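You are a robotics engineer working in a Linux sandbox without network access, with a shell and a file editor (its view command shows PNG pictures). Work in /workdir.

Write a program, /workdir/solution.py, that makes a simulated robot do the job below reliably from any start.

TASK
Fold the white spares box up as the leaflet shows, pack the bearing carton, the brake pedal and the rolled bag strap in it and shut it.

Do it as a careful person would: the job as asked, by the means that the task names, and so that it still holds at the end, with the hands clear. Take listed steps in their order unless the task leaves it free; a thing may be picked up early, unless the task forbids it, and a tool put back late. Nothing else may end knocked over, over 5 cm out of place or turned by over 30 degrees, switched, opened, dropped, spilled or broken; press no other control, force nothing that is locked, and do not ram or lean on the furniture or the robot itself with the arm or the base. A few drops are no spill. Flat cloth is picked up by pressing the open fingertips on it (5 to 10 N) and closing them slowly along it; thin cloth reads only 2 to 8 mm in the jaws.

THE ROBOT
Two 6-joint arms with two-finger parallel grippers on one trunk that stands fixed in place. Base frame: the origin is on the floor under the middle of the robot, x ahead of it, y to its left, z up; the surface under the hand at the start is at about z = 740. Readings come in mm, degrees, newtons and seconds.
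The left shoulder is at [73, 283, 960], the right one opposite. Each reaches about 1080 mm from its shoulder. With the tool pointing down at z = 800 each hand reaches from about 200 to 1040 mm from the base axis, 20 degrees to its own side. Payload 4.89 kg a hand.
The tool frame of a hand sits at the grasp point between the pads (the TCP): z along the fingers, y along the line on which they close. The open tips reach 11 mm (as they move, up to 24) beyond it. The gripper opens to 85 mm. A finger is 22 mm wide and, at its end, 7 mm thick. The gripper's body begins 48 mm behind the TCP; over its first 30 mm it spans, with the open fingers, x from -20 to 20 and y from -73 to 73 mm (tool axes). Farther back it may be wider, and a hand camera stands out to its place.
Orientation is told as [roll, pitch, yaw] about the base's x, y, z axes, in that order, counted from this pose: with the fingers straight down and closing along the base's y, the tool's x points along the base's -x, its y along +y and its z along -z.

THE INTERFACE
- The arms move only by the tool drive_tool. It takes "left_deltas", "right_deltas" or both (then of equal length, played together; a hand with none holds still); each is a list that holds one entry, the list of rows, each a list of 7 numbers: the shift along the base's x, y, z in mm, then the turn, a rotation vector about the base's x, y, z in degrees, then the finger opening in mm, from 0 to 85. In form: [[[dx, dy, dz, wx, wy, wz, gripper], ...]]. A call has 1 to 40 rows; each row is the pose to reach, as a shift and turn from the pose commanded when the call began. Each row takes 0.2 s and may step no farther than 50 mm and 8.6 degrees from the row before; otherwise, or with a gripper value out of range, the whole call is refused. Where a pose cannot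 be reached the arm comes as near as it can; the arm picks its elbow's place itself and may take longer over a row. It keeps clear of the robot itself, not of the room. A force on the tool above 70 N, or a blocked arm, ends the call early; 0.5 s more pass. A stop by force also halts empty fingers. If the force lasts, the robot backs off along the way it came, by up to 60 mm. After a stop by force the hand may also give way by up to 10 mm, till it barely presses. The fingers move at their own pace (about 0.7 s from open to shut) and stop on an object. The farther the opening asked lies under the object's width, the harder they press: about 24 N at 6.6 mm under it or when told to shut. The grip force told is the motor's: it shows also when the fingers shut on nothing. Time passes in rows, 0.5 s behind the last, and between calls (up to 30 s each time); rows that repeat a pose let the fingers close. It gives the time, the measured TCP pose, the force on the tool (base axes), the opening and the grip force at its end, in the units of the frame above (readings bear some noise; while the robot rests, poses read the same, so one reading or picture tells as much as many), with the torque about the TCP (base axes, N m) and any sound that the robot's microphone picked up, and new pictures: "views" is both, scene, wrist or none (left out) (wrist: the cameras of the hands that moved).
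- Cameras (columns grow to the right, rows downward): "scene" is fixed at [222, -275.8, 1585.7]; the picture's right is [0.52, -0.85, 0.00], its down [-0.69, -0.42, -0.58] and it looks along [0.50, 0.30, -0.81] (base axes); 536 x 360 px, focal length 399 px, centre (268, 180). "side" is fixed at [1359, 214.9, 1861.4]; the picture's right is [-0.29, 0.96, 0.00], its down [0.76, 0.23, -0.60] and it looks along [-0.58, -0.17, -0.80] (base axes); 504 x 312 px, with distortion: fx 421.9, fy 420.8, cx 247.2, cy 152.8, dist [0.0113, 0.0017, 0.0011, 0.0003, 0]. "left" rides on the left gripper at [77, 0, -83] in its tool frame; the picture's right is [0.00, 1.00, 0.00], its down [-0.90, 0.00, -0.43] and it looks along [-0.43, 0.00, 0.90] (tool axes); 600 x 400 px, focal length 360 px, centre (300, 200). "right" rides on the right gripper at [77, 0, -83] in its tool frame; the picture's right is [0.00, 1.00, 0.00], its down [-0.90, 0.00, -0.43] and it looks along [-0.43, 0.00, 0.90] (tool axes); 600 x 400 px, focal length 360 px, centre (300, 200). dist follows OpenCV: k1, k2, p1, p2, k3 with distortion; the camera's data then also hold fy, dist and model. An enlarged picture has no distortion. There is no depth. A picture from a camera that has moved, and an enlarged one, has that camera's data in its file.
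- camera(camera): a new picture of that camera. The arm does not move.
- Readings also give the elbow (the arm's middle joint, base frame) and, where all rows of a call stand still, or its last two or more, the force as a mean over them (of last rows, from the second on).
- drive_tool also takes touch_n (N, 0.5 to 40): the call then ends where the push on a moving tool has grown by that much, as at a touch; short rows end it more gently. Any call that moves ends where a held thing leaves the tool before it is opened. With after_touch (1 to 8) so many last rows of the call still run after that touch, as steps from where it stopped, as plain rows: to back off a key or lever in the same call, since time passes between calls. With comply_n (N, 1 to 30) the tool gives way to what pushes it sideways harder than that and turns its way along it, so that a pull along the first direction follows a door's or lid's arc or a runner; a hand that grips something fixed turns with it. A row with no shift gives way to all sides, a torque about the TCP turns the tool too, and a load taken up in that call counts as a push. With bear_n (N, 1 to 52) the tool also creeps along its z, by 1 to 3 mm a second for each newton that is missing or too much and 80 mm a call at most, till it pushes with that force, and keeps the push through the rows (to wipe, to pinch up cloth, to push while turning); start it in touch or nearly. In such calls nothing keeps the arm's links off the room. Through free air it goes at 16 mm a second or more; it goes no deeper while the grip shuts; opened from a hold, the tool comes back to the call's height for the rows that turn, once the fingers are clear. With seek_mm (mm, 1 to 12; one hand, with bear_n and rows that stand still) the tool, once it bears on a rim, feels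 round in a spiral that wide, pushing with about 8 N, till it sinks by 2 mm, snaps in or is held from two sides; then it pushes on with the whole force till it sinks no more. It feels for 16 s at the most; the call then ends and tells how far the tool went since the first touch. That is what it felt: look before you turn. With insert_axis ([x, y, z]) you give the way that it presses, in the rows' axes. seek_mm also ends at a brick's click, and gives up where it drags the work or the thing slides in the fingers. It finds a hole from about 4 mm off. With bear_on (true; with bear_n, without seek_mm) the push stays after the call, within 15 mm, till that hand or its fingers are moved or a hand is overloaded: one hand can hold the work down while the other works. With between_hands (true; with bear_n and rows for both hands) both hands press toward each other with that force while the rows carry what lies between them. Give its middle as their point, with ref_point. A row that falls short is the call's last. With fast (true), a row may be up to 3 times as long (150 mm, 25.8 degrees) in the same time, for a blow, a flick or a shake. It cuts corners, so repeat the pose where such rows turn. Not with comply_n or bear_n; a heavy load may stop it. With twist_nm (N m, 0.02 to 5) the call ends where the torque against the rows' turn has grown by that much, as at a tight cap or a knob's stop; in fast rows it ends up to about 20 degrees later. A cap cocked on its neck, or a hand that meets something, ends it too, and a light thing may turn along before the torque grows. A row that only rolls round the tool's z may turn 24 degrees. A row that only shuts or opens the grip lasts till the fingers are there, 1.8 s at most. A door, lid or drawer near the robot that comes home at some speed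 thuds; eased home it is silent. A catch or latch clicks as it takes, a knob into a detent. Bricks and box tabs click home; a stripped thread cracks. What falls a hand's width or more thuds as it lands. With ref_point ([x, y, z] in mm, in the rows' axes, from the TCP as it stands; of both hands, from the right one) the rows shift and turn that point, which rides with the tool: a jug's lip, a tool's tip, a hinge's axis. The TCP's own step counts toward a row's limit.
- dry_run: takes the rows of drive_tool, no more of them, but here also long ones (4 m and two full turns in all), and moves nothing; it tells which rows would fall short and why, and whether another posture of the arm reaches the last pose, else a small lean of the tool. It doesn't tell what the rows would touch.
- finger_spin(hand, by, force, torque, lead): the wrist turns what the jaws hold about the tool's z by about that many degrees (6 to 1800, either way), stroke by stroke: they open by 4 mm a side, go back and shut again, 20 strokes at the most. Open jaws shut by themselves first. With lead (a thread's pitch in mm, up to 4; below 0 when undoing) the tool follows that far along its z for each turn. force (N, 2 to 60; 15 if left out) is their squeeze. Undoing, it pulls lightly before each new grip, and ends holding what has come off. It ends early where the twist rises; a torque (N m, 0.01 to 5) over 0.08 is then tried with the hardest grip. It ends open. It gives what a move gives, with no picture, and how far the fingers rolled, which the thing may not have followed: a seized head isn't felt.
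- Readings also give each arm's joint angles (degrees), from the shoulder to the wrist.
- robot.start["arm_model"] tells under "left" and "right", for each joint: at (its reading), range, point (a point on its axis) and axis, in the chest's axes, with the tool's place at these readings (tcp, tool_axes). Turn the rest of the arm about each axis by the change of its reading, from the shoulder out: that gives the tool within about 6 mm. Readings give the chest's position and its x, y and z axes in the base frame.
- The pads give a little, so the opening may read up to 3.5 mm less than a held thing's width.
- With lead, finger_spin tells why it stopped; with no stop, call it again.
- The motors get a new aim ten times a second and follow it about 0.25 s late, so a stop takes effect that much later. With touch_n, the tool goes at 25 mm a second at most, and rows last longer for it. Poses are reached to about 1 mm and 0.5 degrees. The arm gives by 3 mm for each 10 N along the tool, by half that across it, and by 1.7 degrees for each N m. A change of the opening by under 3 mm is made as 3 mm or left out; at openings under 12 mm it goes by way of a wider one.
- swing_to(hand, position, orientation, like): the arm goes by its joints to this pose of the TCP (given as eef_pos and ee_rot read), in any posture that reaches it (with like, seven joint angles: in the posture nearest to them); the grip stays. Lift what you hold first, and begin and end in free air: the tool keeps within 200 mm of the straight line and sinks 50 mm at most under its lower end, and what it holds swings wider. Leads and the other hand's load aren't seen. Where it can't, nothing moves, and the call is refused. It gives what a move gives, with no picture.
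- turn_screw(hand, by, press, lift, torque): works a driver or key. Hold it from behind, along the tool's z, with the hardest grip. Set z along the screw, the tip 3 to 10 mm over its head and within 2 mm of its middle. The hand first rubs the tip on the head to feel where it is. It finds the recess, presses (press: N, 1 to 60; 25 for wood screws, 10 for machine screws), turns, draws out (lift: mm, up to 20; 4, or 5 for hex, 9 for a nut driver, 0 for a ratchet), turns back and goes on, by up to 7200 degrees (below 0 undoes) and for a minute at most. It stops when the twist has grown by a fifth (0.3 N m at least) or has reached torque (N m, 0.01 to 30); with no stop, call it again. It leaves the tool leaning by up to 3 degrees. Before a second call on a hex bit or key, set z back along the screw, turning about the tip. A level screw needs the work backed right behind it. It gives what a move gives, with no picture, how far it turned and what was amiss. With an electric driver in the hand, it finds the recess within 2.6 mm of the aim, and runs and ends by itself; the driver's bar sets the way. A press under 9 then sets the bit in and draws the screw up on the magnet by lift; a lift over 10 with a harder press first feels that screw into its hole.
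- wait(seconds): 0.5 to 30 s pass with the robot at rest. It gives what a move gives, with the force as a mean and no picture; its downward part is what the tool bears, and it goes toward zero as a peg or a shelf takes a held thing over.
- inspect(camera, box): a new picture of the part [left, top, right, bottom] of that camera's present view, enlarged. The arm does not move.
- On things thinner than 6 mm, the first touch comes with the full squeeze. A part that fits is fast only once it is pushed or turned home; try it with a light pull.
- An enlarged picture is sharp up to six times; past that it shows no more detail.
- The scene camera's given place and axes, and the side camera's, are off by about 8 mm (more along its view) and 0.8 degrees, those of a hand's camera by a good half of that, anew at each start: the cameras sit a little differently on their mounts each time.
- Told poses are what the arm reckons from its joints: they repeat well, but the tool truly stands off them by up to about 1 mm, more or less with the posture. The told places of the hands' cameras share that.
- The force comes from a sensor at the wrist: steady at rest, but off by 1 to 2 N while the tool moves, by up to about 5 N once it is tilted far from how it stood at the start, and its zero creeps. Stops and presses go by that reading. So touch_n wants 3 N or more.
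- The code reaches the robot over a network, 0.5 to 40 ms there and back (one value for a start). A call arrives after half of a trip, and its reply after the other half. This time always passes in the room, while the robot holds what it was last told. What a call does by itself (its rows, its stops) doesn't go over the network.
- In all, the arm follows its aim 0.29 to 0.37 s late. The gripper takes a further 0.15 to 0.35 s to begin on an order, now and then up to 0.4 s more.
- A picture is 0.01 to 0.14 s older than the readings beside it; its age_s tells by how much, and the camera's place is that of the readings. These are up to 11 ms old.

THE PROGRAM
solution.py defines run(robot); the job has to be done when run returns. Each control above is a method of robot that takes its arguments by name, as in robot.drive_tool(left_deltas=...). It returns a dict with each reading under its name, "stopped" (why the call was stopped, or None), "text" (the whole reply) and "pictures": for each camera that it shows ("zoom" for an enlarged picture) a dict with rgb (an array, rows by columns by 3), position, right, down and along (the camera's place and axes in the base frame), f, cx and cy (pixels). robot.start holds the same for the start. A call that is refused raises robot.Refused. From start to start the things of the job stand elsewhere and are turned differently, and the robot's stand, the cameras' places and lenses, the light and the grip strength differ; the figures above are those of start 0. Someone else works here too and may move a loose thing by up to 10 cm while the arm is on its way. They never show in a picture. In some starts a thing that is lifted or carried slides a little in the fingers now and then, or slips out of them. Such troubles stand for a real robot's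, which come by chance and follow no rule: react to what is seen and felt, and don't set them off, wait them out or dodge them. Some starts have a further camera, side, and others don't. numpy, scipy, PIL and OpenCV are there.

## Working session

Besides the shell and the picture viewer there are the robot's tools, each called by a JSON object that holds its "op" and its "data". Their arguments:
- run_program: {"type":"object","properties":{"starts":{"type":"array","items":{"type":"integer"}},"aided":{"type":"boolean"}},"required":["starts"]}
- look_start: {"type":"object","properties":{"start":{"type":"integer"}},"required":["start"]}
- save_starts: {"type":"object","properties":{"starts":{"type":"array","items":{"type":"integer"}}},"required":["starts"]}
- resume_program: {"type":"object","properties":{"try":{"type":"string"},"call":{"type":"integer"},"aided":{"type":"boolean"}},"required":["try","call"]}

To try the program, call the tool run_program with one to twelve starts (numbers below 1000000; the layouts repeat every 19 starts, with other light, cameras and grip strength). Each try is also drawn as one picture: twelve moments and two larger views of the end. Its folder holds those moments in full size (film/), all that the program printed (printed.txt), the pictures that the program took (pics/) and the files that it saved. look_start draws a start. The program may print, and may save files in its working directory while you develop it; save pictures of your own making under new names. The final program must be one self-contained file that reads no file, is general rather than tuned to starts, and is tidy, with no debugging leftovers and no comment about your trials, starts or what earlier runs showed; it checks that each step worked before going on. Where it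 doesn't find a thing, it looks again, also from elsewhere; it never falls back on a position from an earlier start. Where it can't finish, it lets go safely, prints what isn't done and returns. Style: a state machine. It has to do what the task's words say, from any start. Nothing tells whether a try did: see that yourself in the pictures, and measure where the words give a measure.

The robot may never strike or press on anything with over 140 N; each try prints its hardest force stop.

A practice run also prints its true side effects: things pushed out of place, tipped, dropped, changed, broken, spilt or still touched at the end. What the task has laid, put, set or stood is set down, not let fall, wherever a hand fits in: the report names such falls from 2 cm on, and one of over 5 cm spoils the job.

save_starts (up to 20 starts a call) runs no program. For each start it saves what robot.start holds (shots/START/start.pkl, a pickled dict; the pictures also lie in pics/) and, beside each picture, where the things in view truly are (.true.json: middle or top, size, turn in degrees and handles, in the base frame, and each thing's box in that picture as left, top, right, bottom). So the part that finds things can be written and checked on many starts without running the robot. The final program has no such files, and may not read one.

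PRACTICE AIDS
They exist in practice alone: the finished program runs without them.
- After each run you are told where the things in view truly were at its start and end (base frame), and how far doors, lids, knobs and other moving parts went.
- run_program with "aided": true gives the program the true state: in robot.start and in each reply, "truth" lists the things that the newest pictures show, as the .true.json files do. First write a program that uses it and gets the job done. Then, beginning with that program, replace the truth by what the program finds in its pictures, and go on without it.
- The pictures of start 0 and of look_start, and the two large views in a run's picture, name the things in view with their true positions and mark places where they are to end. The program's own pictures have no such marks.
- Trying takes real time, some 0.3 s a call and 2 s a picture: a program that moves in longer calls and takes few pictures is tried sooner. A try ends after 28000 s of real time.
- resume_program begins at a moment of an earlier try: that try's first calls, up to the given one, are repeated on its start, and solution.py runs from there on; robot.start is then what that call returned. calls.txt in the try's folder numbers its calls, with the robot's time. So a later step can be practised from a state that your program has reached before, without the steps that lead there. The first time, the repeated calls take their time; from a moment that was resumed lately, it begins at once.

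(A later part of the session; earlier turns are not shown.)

{"op": "resume_program", "data": {"try": "014_start1", "call": 78, "aided": true}}

```text
start 1: the program ran to its end; ended at 355 s after 48 calls; force stops 0; side effects: spares is still touched; spares inner is still touched; picture: runs/020_start1/film.png
truly, at the start (base frame, mm): white spares box middle [728.0, 69.0, 741.0], turned -124.0 degrees; bearing carton middle [509.0, -62.0, 749.0], turned -163.0 degrees; white spares box inside top [730.0, 68.0, 743.0], turned -124.0 degrees; brake pedal middle [621.0, -195.0, 748.0], turned 21.0 degrees; rolled bag strap middle [897.0, 262.0, 749.0], turned 11.0 degrees; white spares box left front ear middle [715.0, 215.0, 741.0], turned to -0.0 degrees (shut 90.0, open 0.0); white spares box right back ear middle [739.0, -75.0, 741.0], turned to 0.0 degrees (shut 90.0, open 0.0); white spares box right side middle [665.0, -26.0, 741.0], turned to 0.0 degrees (shut 90.0, open 0.0); white spares box right front ear middle [589.0, 25.0, 741.0], turned to -0.0 degrees (shut 90.0, open 0.0); white spares box inner wall middle [611.0, 147.0, 741.0], turned to 0.0 degrees (shut 90.0, open 0.0); white spares box right lid wing middle [817.0, -115.0, 741.0], turned to 0.0 degrees (shut 90.0, open 0.0); white spares box wall top middle [633.0, 133.0, 741.0], turned to -0.0 degrees (shut 90.0, open 0.0); white spares box left side middle [792.0, 164.0, 741.0], turned to 0.0 degrees (shut 90.0, open 0.0); white spares box front wall middle [654.0, 119.0, 741.0], turned to -0.0 degrees (shut 90.0, open 0.0); white spares box back wall middle [803.0, 20.0, 741.0], turned to -0.0 degrees (shut 90.0, open 0.0); white spares box lid middle [873.0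, -27.0, 741.0], turned to -0.0 degrees (shut 90.0, open 0.0)
truly, at the end (base frame, mm): white spares box middle [624.0, 14.0, 741.0], turned -82.0 degrees; bearing carton middle [700.0, -265.0, 749.0], turned -135.0 degrees; white spares box inside top [625.0, 14.0, 743.0], turned -82.0 degrees; brake pedal middle [765.0, -309.0, 748.0], turned 45.0 degrees; rolled bag strap middle [897.0, 262.0, 749.0], turned 11.0 degrees; white spares box inner wall middle [565.0, 5.0, 787.0], turned to 13.6 degrees (shut 90.0, open 0.0); white spares box wall top middle [540.0, 1.0, 782.0], turned to 96.8 degrees (shut 90.0, open 0.0); white spares box front wall middle [547.0, 2.0, 761.0], turned to 61.8 degrees (shut 90.0, open 0.0); white spares box back wall middle [712.0, 27.0, 741.0], turned to 0.4 degrees (shut 90.0, open 0.0); white spares box left front ear middle [553.0, 67.0, 764.0], turned to 92.0 degrees (shut 90.0, open 0.0); white spares box right front ear middle [572.0, -58.0, 764.0], turned to 92.2 degrees (shut 90.0, open 0.0); white spares box left back ear middle [681.0, 89.0, 764.0], turned to 79.5 degrees (shut 90.0, open 0.0); white spares box left side middle [610.0, 104.0, 764.0], turned to 89.9 degrees (shut 90.0, open 0.0); white spares box right side middle [637.0, -77.0, 764.0], turned to 89.8 degrees (shut 90.0, open 0.0); white spares box lid middle [795.0, 39.0, 742.0], turned to -0.4 degrees (shut 90.0, open 0.0); white spares box left lid wing middle [783.0, 142.0, 742.0], turned to 0.0 degrees (shut 90.0, open 0.0)
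truly, parts that move: white spares box left front ear turns from 90 (shut) to 0 (open) degrees: -0 at the start, -0 to 92.8 on the way, 92 at the end; white spares box right back ear turns from 90 (shut) to 0 (open) degrees: 0 at the start, 0 to 78.1 on the way, 78 at the end; white spares box right side turns from 90 (shut) to 0 (open) degrees: 0 at the start, 0 to 90.4 on the way, 89.8 at the end; white spares box right front ear turns from 90 (shut) to 0 (open) degrees: -0 at the start, -0 to 93.1 on the way, 92.2 at the end; white spares box inner wall turns from 90 (shut) to 0 (open) degrees: 0 at the start, -1 to 25.8 on the way, 13.6 at the end; white spares box right lid wing turns from 90 (shut) to 0 (open) degrees: 0 at the start, 0 to 0 on the way, 0 at the end; white spares box wall top turns from 90 (shut) to 0 (open) degrees: -0 at the start, -0 to 96.8 on the way, 96.8 at the end; white spares box left side turns from 90 (shut) to 0 (open) degrees: 0 at the start, 0 to 90.5 on the way, 89.9 at the end
e=78 rs=80 wt=19
    rest box [1.3 1.8 2. ] -81.0 1 bw=-1 fw=1 iw=-1 lbe=80 lfe=77 ls=81 rbe=78 rfe=78 rs=80 wt=19
     box [0.3 2.  2. ] -81.0 0 iw=-1 lbe=80 lfe=77 ls=81 rbe=78 rfe=78 rs=80 wt=19
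30 t=321 l:[ 0.8 35. 6.3]F[-4. 6.7 39.9]o0.0 r:[ -0.2 -123. 42.9]F[-0. -4.1 0.8]o0.0
     box [1.1 6.9 1. ] -82.0 0 fw=5 iw=12 lbe=80 lfe=77 ls=81 rbe=78 rfe=78 rs=80 wt=58
60 t=324 l:[ 0.8 35. 6.3]F[-3.8 6.9 40.1]o0.0 r:[ 0.4 -92.5 64.4]F[ 0.1 -3.4 -0.4]o0.0
     box [1.1 6.9 1. ] -82.0 0 fw=30 iw=10 lbe=80 lfe=77 ls=81 rbe=78 rfe=78 rs=80 wt=66
90 t=326 l:[ 0.9 34.8 6.3]F[-3.6 6.7 39.4]o0.0 r:[ 0.1 -52.1 72.6]F[-0.3 -2.7 1.1]o0.0
     box [1.1 6.9 1. ] -82.0 0 fw=62 iw=9 lbe=80 lfe=82 ls=78 rbe=78 rfe=82 rs=78 wt=67
open t=340 l:[ 0.9 34.6 6.3]F[-3.5 5.9 40.5]o0.0 r:[ -0.1 -115. 61.7]F[ 0.2 -2.1 3.7]o26.7
     box [1.1 6.9 1. ] -82.0 0 fw=23 iw=9 lbe=80 lfe=77 ls=78 rbe=78 rfe=78 rs=78 wt=73
90 t=342 l:[ 1. 34.5 6.3]F[-3.4 5.6 40.6]o0.0 r:[ 0.2 -67.8 70.8]F[-0.1 -1.8 1.6]o26.7
     box [1.1 6.9 1. ] -82.0 0 fw=63 iw=7 lbe=80 lfe=81 ls=77 rbe=78 rfe=81 rs=77 wt=69
70 t=344 l:[ 1. 34.5 6.3]F[-3.2 5.5 40.3]o0.0 r:[ 0.2 -58.4 61.4]F[ 0.3 -1.9 5.5]o27.3
     box [1.1 6.9 1. ] -82.0 0 fw=65 iw=10 lbe=80 lfe=87 ls=80 rbe=78 rfe=87 rs=80 wt=80
flat t=345 l:[ 1. 34.5 6.3]F[-3.1 5.5 40.3]o0.0 r:[ 0.2 -57. 51.2]F[ 0.8 -0.9 5.5]o26.7
     box [1.1 6.9 1. ] -82.0 0 fw=64 iw=10 lbe=80 lfe=92 ls=88 rbe=78 rfe=92 rs=88 wt=95
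z38 t=346 l:[ 1. 34.4 6.3]F[-3.3 5.4 40.1]o0.0 r:[ 0. -54.3 47.8]F[ 1.6 2.3 17.5]o28.1
     box [1.1 6.9 1. ] -82.0 0 fw=64 iw=14 lbe=80 lfe=91 ls=90 rbe=78 rfe=91 rs=90 wt=96
z26 t=348 l:[ 1.2 34.3 6.5]F[-2.8 6.5 38.5]o0.0 r:[ 0.1 -52.1 45.3]F[ 4.8 2.3 39. ]o30.0
     box [1.1 6.9 1. ] -82.0 0 fw=64 iw=26 lbe=80 lfe=90 ls=90 rbe=78 rfe=90 rs=90 wt=88
z14 t=351 l:[ 1.2 34.2 6.5]F[-3.4 5.7 40.4]o0.0 r:[ -0.8 -57.8 29.5]F[ 0.2 -8.7 29.3]o53.7
     box [1.1 6.9 1. ] -82.0 0 fw=65 iw=19 lbe=80 lfe=93 ls=90 rbe=78 rfe=93 rs=90 wt=92
18 t=352 l:[ 1.2 34.3 6.5]F[-3.3 5.2 40.5]o0.0 r:[ -1. -58.5 19.9]F[-1.7 2.1 11.4]o65.6
     box [1.1 6.9 1. ] -82.0 0 fw=64 iw=17 lbe=80 lfe=88 ls=90 rbe=78 rfe=88 rs=90 wt=94
shut t=354 l:[ 1.2 34.2 6.5]F[-3.2 5.5 40.2]o0.0 r:[ -0.7 -62.4 20.3]F[-0.5 -0.8 11.8]o64.5
     box [1.1 6.9 1. ] -82.0 0 fw=59 iw=17 lbe=80 lfe=88 ls=90 rbe=78 rfe=88 rs=90 wt=95
open t=355 l:[ 1.2 34.2 6.5]F[-3.3 5.5 39.7]o0.0 r:[ -1. -60.3 19.7]F[-1.4 -9. 12.2]o65.1
     box [1.1 6.9 1. ] -82.0 0 fw=62 iw=14 lbe=80 lfe=92 ls=90 rbe=78 rfe=92 rs=90 wt=97
```

```bash
cd /workdir && cat dev/core.py
```

```text
import numpy as np, cv2, pickle, time
from PIL import Image
from scipy.spatial.transform import Rotation
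np.set_printoptions(precision=1, suppress=True, linewidth=200)
HANDS = ('left', 'right')
X, Y, Z = np.eye(3)
TIP = 23.8
DOWN = np.diag([-1., 1., -1.])
def vec(*a): return np.array(a, float)
def sin(d): return np.sin(np.radians(d))
def cos(d): return np.cos(np.radians(d))
def heading(d): return vec(cos(d), sin(d), 0)
def turn(w): return Rotation.from_rotvec(w, degrees=True).as_matrix()
def rotvec(R): return Rotation.from_matrix(R).as_rotvec(degrees=True)
def wrap(d, period=360): return (d + period/2) % period - period/2
def tip_rise(g): return TIP - 24.1 + 57 - np.sqrt(57**2 - (g/2 - 6.3)**2)
def aim(p, cam, toward=0, lean=0, grip=0):
    """x y z of the shut fingertips, camera side, lean (x, y), opening"""
    return vec(*p, cam, lean*cos(toward), lean*sin(toward), grip)
def axes(q): return turn(vec(-q[5], q[4], 0)) @ turn(Z*(q[3] - 180)) @ DOWN
def tcp(q): return q[:3] - TIP*axes(q)[:, 2]
def shifted(q, d=(0, 0, 0), grip=None):
    q = q.copy(); q[:3] += d
    if grip is not None: q[6] = grip
    return q
FINGER = np.array([(a*x, y, h) for x, y, h in ((8, 0, 0), (8, 6, 0), (11, 6, 3), (7, 11, 6.5), (7, 12.5, 11)) for a in (1, -1)])
def foremost(q, d):
    P = np.vstack([FINGER*(1, s, -1) + (0, s*q[6]/2, -tip_rise(q[6])) for s in (1, -1)]) @ axes(q).T
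    h = P @ d; w = np.exp((h - h.max())/.2)
    return w @ P/w.sum()
def touching(q, point, d):
    q = q.copy(); q[:3] = point - foremost(q, d); return q
def standing(q, z):
    q = q.copy(); q[2] = z - foremost(q, -Z)[2]; return q

def arm_points(h, q):
    side = 1 if h == 'left' else -1
    R = axes(q); pan = vec(60, 420*side, 960)
    w3 = q[:3] - 266*R[:, 2]; d = w3 - pan
    a = np.degrees(np.arctan2(d[1], d[0]) + side*np.arcsin(min(1, 134/np.hypot(d[0], d[1]))))
    out = heading(a + 90*side)
    k = np.cross(out*side, -R[:, 2]); w2 = w3 - 100*k/np.linalg.norm(k); w1 = w2 + 127*out
    d = w1 - pan + 7*out; span = np.linalg.norm(d); u = d/span
    x = min(425, (span**2 + 425**2 - 392**2)/(2*span))
    elbow = pan - 7*out + x*u + np.sqrt(425**2 - x**2)*np.cross(u, out*side)
    return w3, w2, w1, elbow, 817 - span
def body(h, q):
    w3, w2, w1, elbow, _ = arm_points(h, q); g = q[6]/2
    hand = np.array([(0, s*y, -z, r) for s in (1, -1) for y, z, r in ((g+2, 8, 11), (g+2, 28, 12), (g+12, 52, 17), (max(g, 20)+16, 72, 19), (44, 90, 19))]
                    + [(0, 0, -95, 30), (0, 0, -140, 40), (78, 0, -122, 30), (48, 0, -128, 20), (-42, 0, -124, 18)])
    B = [np.c_[q[:3] + hand[:, :3] @ axes(q).T, hand[:, 3]]]
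    for a, b, n in ((q[:3] + .6*(w3 - q[:3]), w3 + .08*(w3 - q[:3]), 5), (w3, w2 + .2*(w2 - w3), 5), (w2, w1 + .15*(w1 - w2), 5), (w1, elbow, 10)):
        B.append(np.c_[np.linspace(a, b, n), np.full(n, 42)])
    return np.vstack(B)
def clearance(ql, qr):
    A, B = body('left', ql), body('right', qr)
    return (np.linalg.norm(A[:, None, :3] - B[:, :3], axis=2) - A[:, 3:] - B[:, 3]).min()

class Rig:
    def __init__(s, robot):
        s.r = robot; s.T = {}; s.note(robot.start)
        s.cmd = {h: s.meas(h) for h in HANDS}
        for h in HANDS:
            if s.cmd[h][6] < 1.5: s.cmd[h][6] = 0
        s.O = vec(0, 0, 740); s.yaw = 0
        for h in HANDS:
            if s.F(h)[2] > 8:
                s.go({h: [shifted(s.cmd[h], Z*30)]}); s.cmd[h][:6] = s.meas(h)[:6]
    def note(s, r):
        if 'left_eef_pos' in r: s.last = r
        for t in r.get('truth', []) or []: s.T[t['name'].replace('white spares box ', '')] = t
        return r
    def meas(s, h):
        R = Rotation.from_euler('xyz', s.last[h+'_ee_rot'], degrees=True).as_matrix() @ DOWN
        up = -R[:, 2]; k = np.hypot(*up[:2]); lean = up[:2]/max(k, 1e-9)*np.degrees(np.arctan2(k, up[2]))
        x = (turn(vec(lean[1], -lean[0], 0)) @ R)[:, 0]
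        mid = 160 if h == 'left' else 200
        cam = mid + wrap(np.degrees(np.arctan2(x[1], x[0])) - mid)
        return vec(*(s.last[h+'_eef_pos'] + TIP*R[:, 2]), cam, *lean, np.clip(s.last[h+'_opening'], 0, 85))
    def F(s, h): return turn(-Z*s.yaw) @ s.last[h+'_ft_force']
    def world(s, q):
        B = turn(Z*s.yaw); return vec(*(s.O + B @ q[:3]), q[3] + s.yaw, *(B[:2, :2] @ q[4:6]), q[6])
    def local(s, q):
        B = turn(-Z*s.yaw); return vec(*(B @ (q[:3] - s.O)), q[3] - s.yaw, *(B[:2, :2] @ q[4:6]), q[6])
    def here(s, h): return s.local(s.cmd[h])
    def go(s, W, mm=30, deg=7, hold=0, **kw):
        for h in W:
            m = s.meas(h)
            if np.linalg.norm(s.F(h)) < 2 and np.linalg.norm(m[:3]-s.cmd[h][:3]) > 2.5:
                print('   resync', h, m-s.cmd[h]); s.cmd[h][:6] = m[:6]
        rows = {h: [s.cmd[h]] for h in W}
        for i in range(len(next(iter(W.values())))):
            k = 1
            for h in W:
                d = W[h][i] - rows[h][-1]; a = np.linalg.norm(d[3:6])
                k = max(k, np.linalg.norm(d[:3])/mm, a/deg)
            k = int(np.ceil(k - 1e-6))
            for h in W: rows[h] += list(np.linspace(rows[h][-1], W[h][i], k+1)[1:])
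        rows = {h: r[1:] + r[-1:]*hold for h, r in rows.items()}
        N = len(next(iter(rows.values())))
        gap = [clearance(*[rows[h][i] if h in rows else s.meas(h) for h in HANDS]) for i in range(N)]
        if min(gap) < 15: print('   GAP', np.round(min(gap)), 'row', np.argmin(gap), 'of', N)
        assert min(gap) > 0
        for h in rows: assert min(arm_points(h, q)[4] for q in rows[h]) > 5, 'reach'
        for a in range(0, N, 40):
            args = {h+'_deltas': [[[*map(float, tcp(q)-tcp(s.cmd[h])), *map(float, rotvec(axes(q) @ axes(s.cmd[h]).T)), float(w)] for q in rows[h][a:a+40] for w in [q[6]]]] for h in W}
            r = s.note(s.r.drive_tool(**args, **kw))
            for h in W: s.cmd[h] = rows[h][a:a+40][-1].copy()
            for ln in r['text'].split('\n'):
                if 'sound' in ln.lower() or 'short' in ln.lower(): print('   >>', ln[:200])
            if r['stopped']:
                print('   STOP', r['stopped'][:150])
                for h in HANDS: s.cmd[h][:6] = s.meas(h)[:6]
                break
        return r
    def mv(s, h, L, **kw): return s.go({h: [s.world(q) for q in L]}, **kw)
    def wait(s, t):
        while t > 0: s.note(s.r.wait(seconds=min(t, 30))); t -= 30
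    def look(s, cams=('scene', 'side')):
        for c in cams: s.note(s.r.camera(camera=c))
    def frame(s):
        b = s.T['white spares box']; s.O = vec(b['centre'][0], b['centre'][1], 740); s.yaw = b['yaw']
    def P(s, *p): return s.O + turn(Z*s.yaw) @ vec(*p)
    def st(s, tag=''):
        print(tag, 't=%.0f' % s.last['t'], *[' '.join(f"{h[0]}:{s.local(s.meas(h))[:3]}F{s.F(h)}o{s.last[h+'_opening']:.1f}".split()) for h in HANDS if s.meas(h)[2] < 900])
    def ang(s, tag='', look=True):
        if look: s.look(('side',))
        b = s.T['white spares box']
        print('   ', tag, 'box', turn(-Z*s.yaw) @ (b['centre']-s.O), b['yaw'], b['tilt'], ' '.join(''.join(w[0] for w in k.split())+'=%.0f' % t['now'] for k, t in sorted(s.T.items()) if 'now' in t and abs(t['now']) > .5))
    def zoom(s, name, p, cam='scene', w=300):
        c = s.r.camera(camera=cam)['pictures'][cam]
        d = s.P(*p) - c['position']; z = d @ c['along']
        u = c['cx']+c['f']*(d@c['right'])/z; v = c['cy']+c['f']*(d@c['down'])/z; k = c['f']*w/z/2
        H, Wd = c['rgb'].shape[:2]
        r = s.note(s.r.inspect(camera=cam, box=[int(max(0,u-k)), int(max(0,v-k*.67)), int(min(Wd,u+k)), int(min(H,v+k*.67))]))
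        Image.fromarray(r['pictures']['zoom']['rgb']).save(name+'.png')
```

```bash
cd /workdir && cat dev/ops.py && cat dev/e1.py && cat dev/e2.py && cat dev/mk.sh dev/fake.py dev/util.py dev/mont.py dev/last.sh; ls; ls runs 2>/dev/null | tail
```

```text
class Ops(Rig):
    fake = False
    def up(s, h, z=130):
        q = s.here(h)
        if q[2] < z: s.mv(h, [shifted(q, Z*(z-q[2]))])
    def over(s, h, q, z=110, **kw):
        """travel at height z to above q, then down to q"""
        a = s.here(h); L = []
        if a[2] < z: L.append(shifted(a, Z*(z-a[2])))
        s.mv(h, L+[shifted(q, Z*(max(z, q[2])-q[2])), q], mm=40, deg=8, **kw)
    def park(s, h):
        s.up(h); s.go({h: [aim((560, 330 if h == 'left' else -330, 960), 180)]}, mm=45, deg=8)
    def hold(s, h, q, press=19, z=3):
        q = standing(q, z)
        s.over(h, shifted(q, Z*4))
        s.mv(h, [shifted(q, -Z*press)], mm=4, hold=1); s.st('hold')
    def pick(s, h, t, cam):
        q = aim((t['centre'][0], t['centre'][1], 743), cam, grip=62)
        s.over(h, s.local(q)); s.mv(h, [shifted(s.here(h), grip=0)], hold=1); s.st('grip')
    def place(s, h, q, z):
        s.over(h, shifted(q, Z*3, 0), z)
        s.mv(h, [shifted(q, grip=0)], mm=3); s.st('set')
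        s.mv(h, [shifted(q, grip=52)], hold=1); s.up(h)
    def stage1(s, h, c, a, L, cam, top=85, load=13, leave=True, spiral=0, tilt=0):
        u = heading(a); half = 6
        at = lambda r, t: aim(c + u*(half + r*cos(t) + 1.5*sin(t)) + Z*(1.5 - 1.5*cos(t) + r*sin(t) - half*sin(tilt*t/top)), cam, a, tilt*t/top)
        s.over(h, shifted(at(L+6, 0), Z*4))
        s.mv(h, [shifted(at(L+6, 0), -Z)], mm=3)
        r = L-load/2.6
        for i in range(4):
            s.mv(h, [shifted(at(r, 0), -Z)], mm=3)
            f = s.F(h) @ u
            if f > load-1 or s.fake: break
            r -= min(4, (load+1.5-f)/2.3)
        s.st('r=%.1f' % r)
        step = 5 if L < 60 else 2.5
        s.mv(h, [at(r - spiral*min(1, t/15), t) for t in np.arange(step, top+1, step)]); s.st('lifted')
        assert s.fake or s.F(h) @ (u*cos(top) + Z*sin(top)) > 1 or s.F(h) @ u > 1.5
        if leave: s.mv(h, [at(r+12, top)], mm=4)
    def stage2(s, h, c, a, L, cam, top, r=33, lean=30, wait=0):
        u = heading(a); c = c + Z*1.5
        def arc(t):
            n = u*sin(t) - Z*cos(t)
            return touching(aim(c, cam, a, lean*np.clip((170-t)/70, 0, 1)), c + r*(u*cos(t) + Z*sin(t)) + 1.5*n, -n if t > 86 else -u)
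        q = standing(touching(aim(c, cam, a, lean), c + u*(L+6), -u), 2)
        s.mv(h, [shifted(q, Z*45), q], mm=15, deg=8)
        s.mv(h, [shifted(q, -u*(L+6-r*.85))] + [arc(t) for t in np.linspace(35, top, 12)], mm=8, hold=1); s.st('over'); s.ang()
        s.wait(wait)
        s.mv(h, [arc(t) for t in np.linspace(top, 75, 7)], mm=10); s.up(h, 80)
    def ear(s, h, sx, sy, cam, top=155, r=38):
        c = vec(91.4*sx, 63.3*sy, 0); e0 = Y*sy; e1 = -X*sx
        arc = lambda t, z=10: aim(c + r*(e0*cos(t) + e1*sin(t)) + 14.5*(e0*sin(t) - e1*cos(t)) + Z*z, cam)
        s.over(h, arc(-20), 80)
        s.mv(h, [arc(t) for t in np.linspace(-10, top, 16)], hold=1); s.st('ear')
        s.mv(h, [arc(t) for t in np.linspace(top, 65, 7)] + [arc(65, 80)], mm=20)
    def drag(s, pl, pr, O, yaw):
        Q = {'left': standing(aim((*pl, 0), 90+20-s.yaw, 90-s.yaw, 10), 3), 'right': standing(aim((*pr, 0), 270-20-s.yaw, -90-s.yaw, 10), 3)}
        W = {h: s.world(q) for h, q in Q.items()}
        s.go({h: [shifted(W[h], Z*120), shifted(W[h], Z*3)] for h in HANDS}, mm=40, deg=8)
        s.go({h: [shifted(W[h], -Z*4)] for h in HANDS}, mm=3, hold=1); s.st('press')
        P = {h: [] for h in HANDS}
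        for t in np.linspace(0, 1, 21)[1:]:
            B = turn(Z*(s.yaw + t*(yaw-s.yaw))); o = s.O + t*(vec(*O, 740)-s.O)
            for h in HANDS:
                w = W[h].copy(); w[:3] = o + B @ Q[h][:3] - Z*4; P[h].append(w)
        s.go(P, mm=10); s.st('dragged')
        s.go({h: [shifted(s.cmd[h], Z*120)] for h in HANDS})
    def chain(s, t1, t2, r, lean, grip=0, cam=360):
        e = lambda t: vec(0, -cos(t), sin(t)); t = t1 + t2; n = vec(0, -sin(t), -cos(t))
        return touching(aim((0, 0, 0), cam, -90, lean, grip), vec(0, -66.6, 1.5) + 45.1*e(t1) + r*e(t) + 1.5*n, -n)
def run(robot):
    s = Ops(robot); s.frame(); s.ang()
    s.pick('right', s.T['brake pedal'], 201-s.yaw*0)
    s.place('right', s.local(aim((765, -310, 743), 225)), 40)
    s.pick('right', s.T['bearing carton'], 197)
    s.place('right', s.local(aim((700, -265, 743), 225)), 40)
    s.drag((-110, 0), (110, 0), (575, -15), -55); s.look(); s.ang(); s.frame()
    s.hold('left', aim((-40, 0, 0), 180, 180, 20))
    s.stage1('right', vec(91.4, 0, 0), 0, 45.3, 270)
    s.stage2('right', vec(91.4, 0, 0), 0, 45.3, 270, 146, wait=75)
    s.over('left', aim((-160, 0, 100), 270)); s.look(); s.ang(); s.frame()
    s.hold('right', aim((25, 0, 0), 360, 0, 20))
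    s.stage1('left', vec(-91.4, 0, 0), 180, 45.3, 270)
    s.stage2('left', vec(-91.4, 0, 0), 180, 45.3, 270, 146, wait=75); s.ang()
    s.ear('left', -1, 1, 180); s.ear('left', -1, -1, 180)
    s.over('right', aim((160, 0, 100), 360)); s.look(); s.ang(); s.frame()
    s.hold('left', aim((-25, 0, 0), 180, 180, 20))
    s.ear('right', 1, 1, 360); s.ear('right', 1, -1, 360); s.ang()
    s.zoom('a', (0, 0, 20), 'scene', 350)
def run(robot):
    s = Ops(robot); s.look(); s.frame()
    s.over('right', aim((40, -230, 80), 360), 80)
    s.hold('left', aim((0, -77, 0), 90, 90, 25), press=19)
    s.stage1('right', vec(0, -111.7, 0), -90, 50.3, 360, top=65, tilt=20); s.ang('stage1')
    s.over('right', aim((0, -185, 60), 360, -90, 40), 60); s.ang('rest')
    s.over('left', aim((0, 27, 40), 90, 90, 25), 40); s.ang(); s.frame()
    s.mv('left', [standing(aim((0, 27, 0), 90, 90, 25), 6), standing(aim((0, 27, 0), 90, 90, 25), -16)], mm=6, hold=1)
    q = s.chain(0, 35, 36, 40)
    s.mv('right', [standing(shifted(q, vec(0, -30, 0)), 3)], mm=15, deg=8)
    s.mv('right', [q, s.chain(15, 42, 34, 40), s.chain(30, 42, 33, 38)], mm=6); s.st('30'); s.ang()
    s.mv('right', [s.chain(t, 42, 33, 38-(t-30)*.5) for t in (40, 50, 60)], mm=6); s.st('60'); s.ang()
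    s.mv('right', [s.chain(t, 42, 33, 38-(t-30)*.5) for t in (70, 80, 90)], mm=6); s.st('90'); s.ang()
    s.wait(10)
    q = s.chain(60, 35, 30, 0, 27)
    s.mv('right', [shifted(q, grip=0), q], mm=8, hold=2); s.st('open'); s.ang()
    s.mv('right', [s.chain(t, 42, 30, 0, 27) for t in (70, 80, 90)], mm=6); s.st('90'); s.ang()
    s.mv('right', [s.chain(90, t, 30, 0, 27) for t in (50, 60, 70)], mm=6); s.st('70'); s.ang()
    s.mv('right', [aim((0, -57.5, 48), 360, grip=27)], mm=4); s.st('flat'); s.ang()
    for z in (38, 26, 14):
        s.mv('right', [aim((0, -57.5, z), 360, grip=27)], mm=4); s.st('z%d' % z); s.ang()
    s.mv('right', [aim((0, -60.3, 14), 360, grip=18)], hold=2); s.st('18'); s.ang()
    s.mv('right', [aim((0, -63.3, 14), 360, grip=0)], hold=4); s.st('shut'); s.ang()
    s.mv('right', [aim((0, -58, 14), 360, grip=36)], hold=3); s.st('open'); s.ang()
    s.zoom('c', (0, -50, 40), 'side', 250)
#!/bin/bash
cd /workdir; cat dev/core.py dev/ops.py "$@" > solution.py
"""kinematic stand-in for the robot: checks rows, clearance and reach offline"""
import sys, pickle, runpy, numpy as np
from scipy.spatial.transform import Rotation as Rot
sys.path.insert(0,'/workdir/dev'); from util import truth
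D=np.diag([-1.,1,-1])
class Fake:
    Refused=ValueError
    def __init__(s,start,box=None):
        s.start=pickle.load(open(f'/workdir/shots/{start}/start.pkl','rb')); s.S=dict(s.start); s.t=0
        s.T=truth(start)
        if box: s.T['white spares box'].update(centre=[box[0],box[1],741],yaw=box[2])
        s.start['truth']=list(s.T.values())
    def rep(s): return dict(s.S,t=s.t,stopped=None,text='',truth=list(s.T.values()))
    def drive_tool(s,**k):
        for h in('left','right'):
            if h+'_deltas' not in k: continue
            rows=np.array(k[h+'_deltas'][0]); assert len(rows)<=40
            d=np.diff(np.vstack([np.zeros(7),rows]),axis=0); assert np.linalg.norm(d[:,:3],axis=1).max()<=50, 'step'
            R=Rot.from_rotvec(np.vstack([np.zeros(3),rows[:,3:6]]),degrees=True); assert np.degrees((R[1:]*R[:-1].inv()).magnitude()).max()<=8.6,'turn'
            s.S[h+'_eef_pos']=np.array(s.S[h+'_eef_pos'])+rows[-1,:3]
            s.S[h+'_ee_rot']=(R[-1]*Rot.from_euler('xyz',s.S[h+'_ee_rot'],degrees=True)).as_euler('xyz',degrees=True); s.S[h+'_opening']=rows[-1,6]
        s.t+=.2*len(rows)+.5; return s.rep()
    def wait(s,seconds): s.t+=seconds; return s.rep()
    def camera(s,camera): return s.rep()
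if __name__=='__main__':
    G=runpy.run_path('/workdir/solution.py'); O=G['Ops']
    O.st=O.ang=O.zoom=lambda *a,**k:None; O.fake=True
    f=Fake(int(sys.argv[1]),[float(x) for x in sys.argv[2:]]); G['run'](f); print('ok',f.t)
import numpy as np, cv2, pickle, json, glob
def proj(p, P):
    d = np.asarray(P,float) - np.asarray(p['position'])
    z = d @ np.asarray(p['along'])
    x = d @ np.asarray(p['right']) / z; y = d @ np.asarray(p['down']) / z
    if 'dist' in p:
        k1,k2,p1,p2,k3 = p['dist']; r2=x*x+y*y
        s=1+k1*r2+k2*r2**2+k3*r2**3
        x,y = x*s+2*p1*x*y+p2*(r2+2*x*x), y*s+p1*(r2+2*y*y)+2*p2*x*y
    return np.stack([p['cx']+p['f']*x, p['cy']+p.get('fy',p['f'])*y],-1)
def mosaic(pics, P):
    acc=np.zeros(P.shape[:2]+(3,)); w=np.zeros(P.shape[:2])
    for p in pics:
        uv=proj(p,P).astype(np.float32)-0.5
        h,wd=p['rgb'].shape[:2]
        im=cv2.remap(p['rgb'],uv[...,0],uv[...,1],cv2.INTER_LINEAR)
        m=np.clip(np.minimum(np.minimum(uv[...,0],wd-1-uv[...,0]),np.minimum(uv[...,1],h-1-uv[...,1])),0,None)**2
        acc+=im*m[...,None]; w+=m
    return (acc/np.maximum(w,1e-9)[...,None]).astype(np.uint8)
def loadpic(base):
    from PIL import Image
    p=json.load(open(base+'.json')); p['rgb']=np.array(Image.open(base+'.png').convert('RGB')); return p
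def truth(s):
    T={}
    for f in glob.glob(f'/workdir/shots/{s}/pics/*.true.json'):
        for t in json.load(open(f))['things']: T[t['name']]=t
    return T
import sys
from PIL import Image, ImageDraw
import numpy as np
fs=sys.argv[2:]; n=int(sys.argv[1])
ims=[Image.open(f).convert('RGB') for f in fs]
w=max(i.width for i in ims); h=max(i.height for i in ims)
W=Image.new('RGB',(w*n,h*((len(ims)+n-1)//n)))
for k,(i,f) in enumerate(zip(ims,fs)):
    a=np.array(i)/255.; i=Image.fromarray((a**0.7*255).astype(np.uint8))
    ImageDraw.Draw(i).text((4,4),f.split('/')[-1],fill=(255,255,0)); W.paste(i,(k%n*w,k//n*h))
W.save('/workdir/tmp/m.png')
#!/bin/bash
cd /workdir; date; d=$(ls -d runs/* | tail -1); echo $d; cut -c1-220 $d/printed.txt; tail -1 $d/calls.txt
dev
pics
runs
shots
solution.py
start0
tmp
011_start1
012_start1
013_start1
014_start1
015_start1
016_start1
017_start1
018_start1
019_start1
020_start1
```

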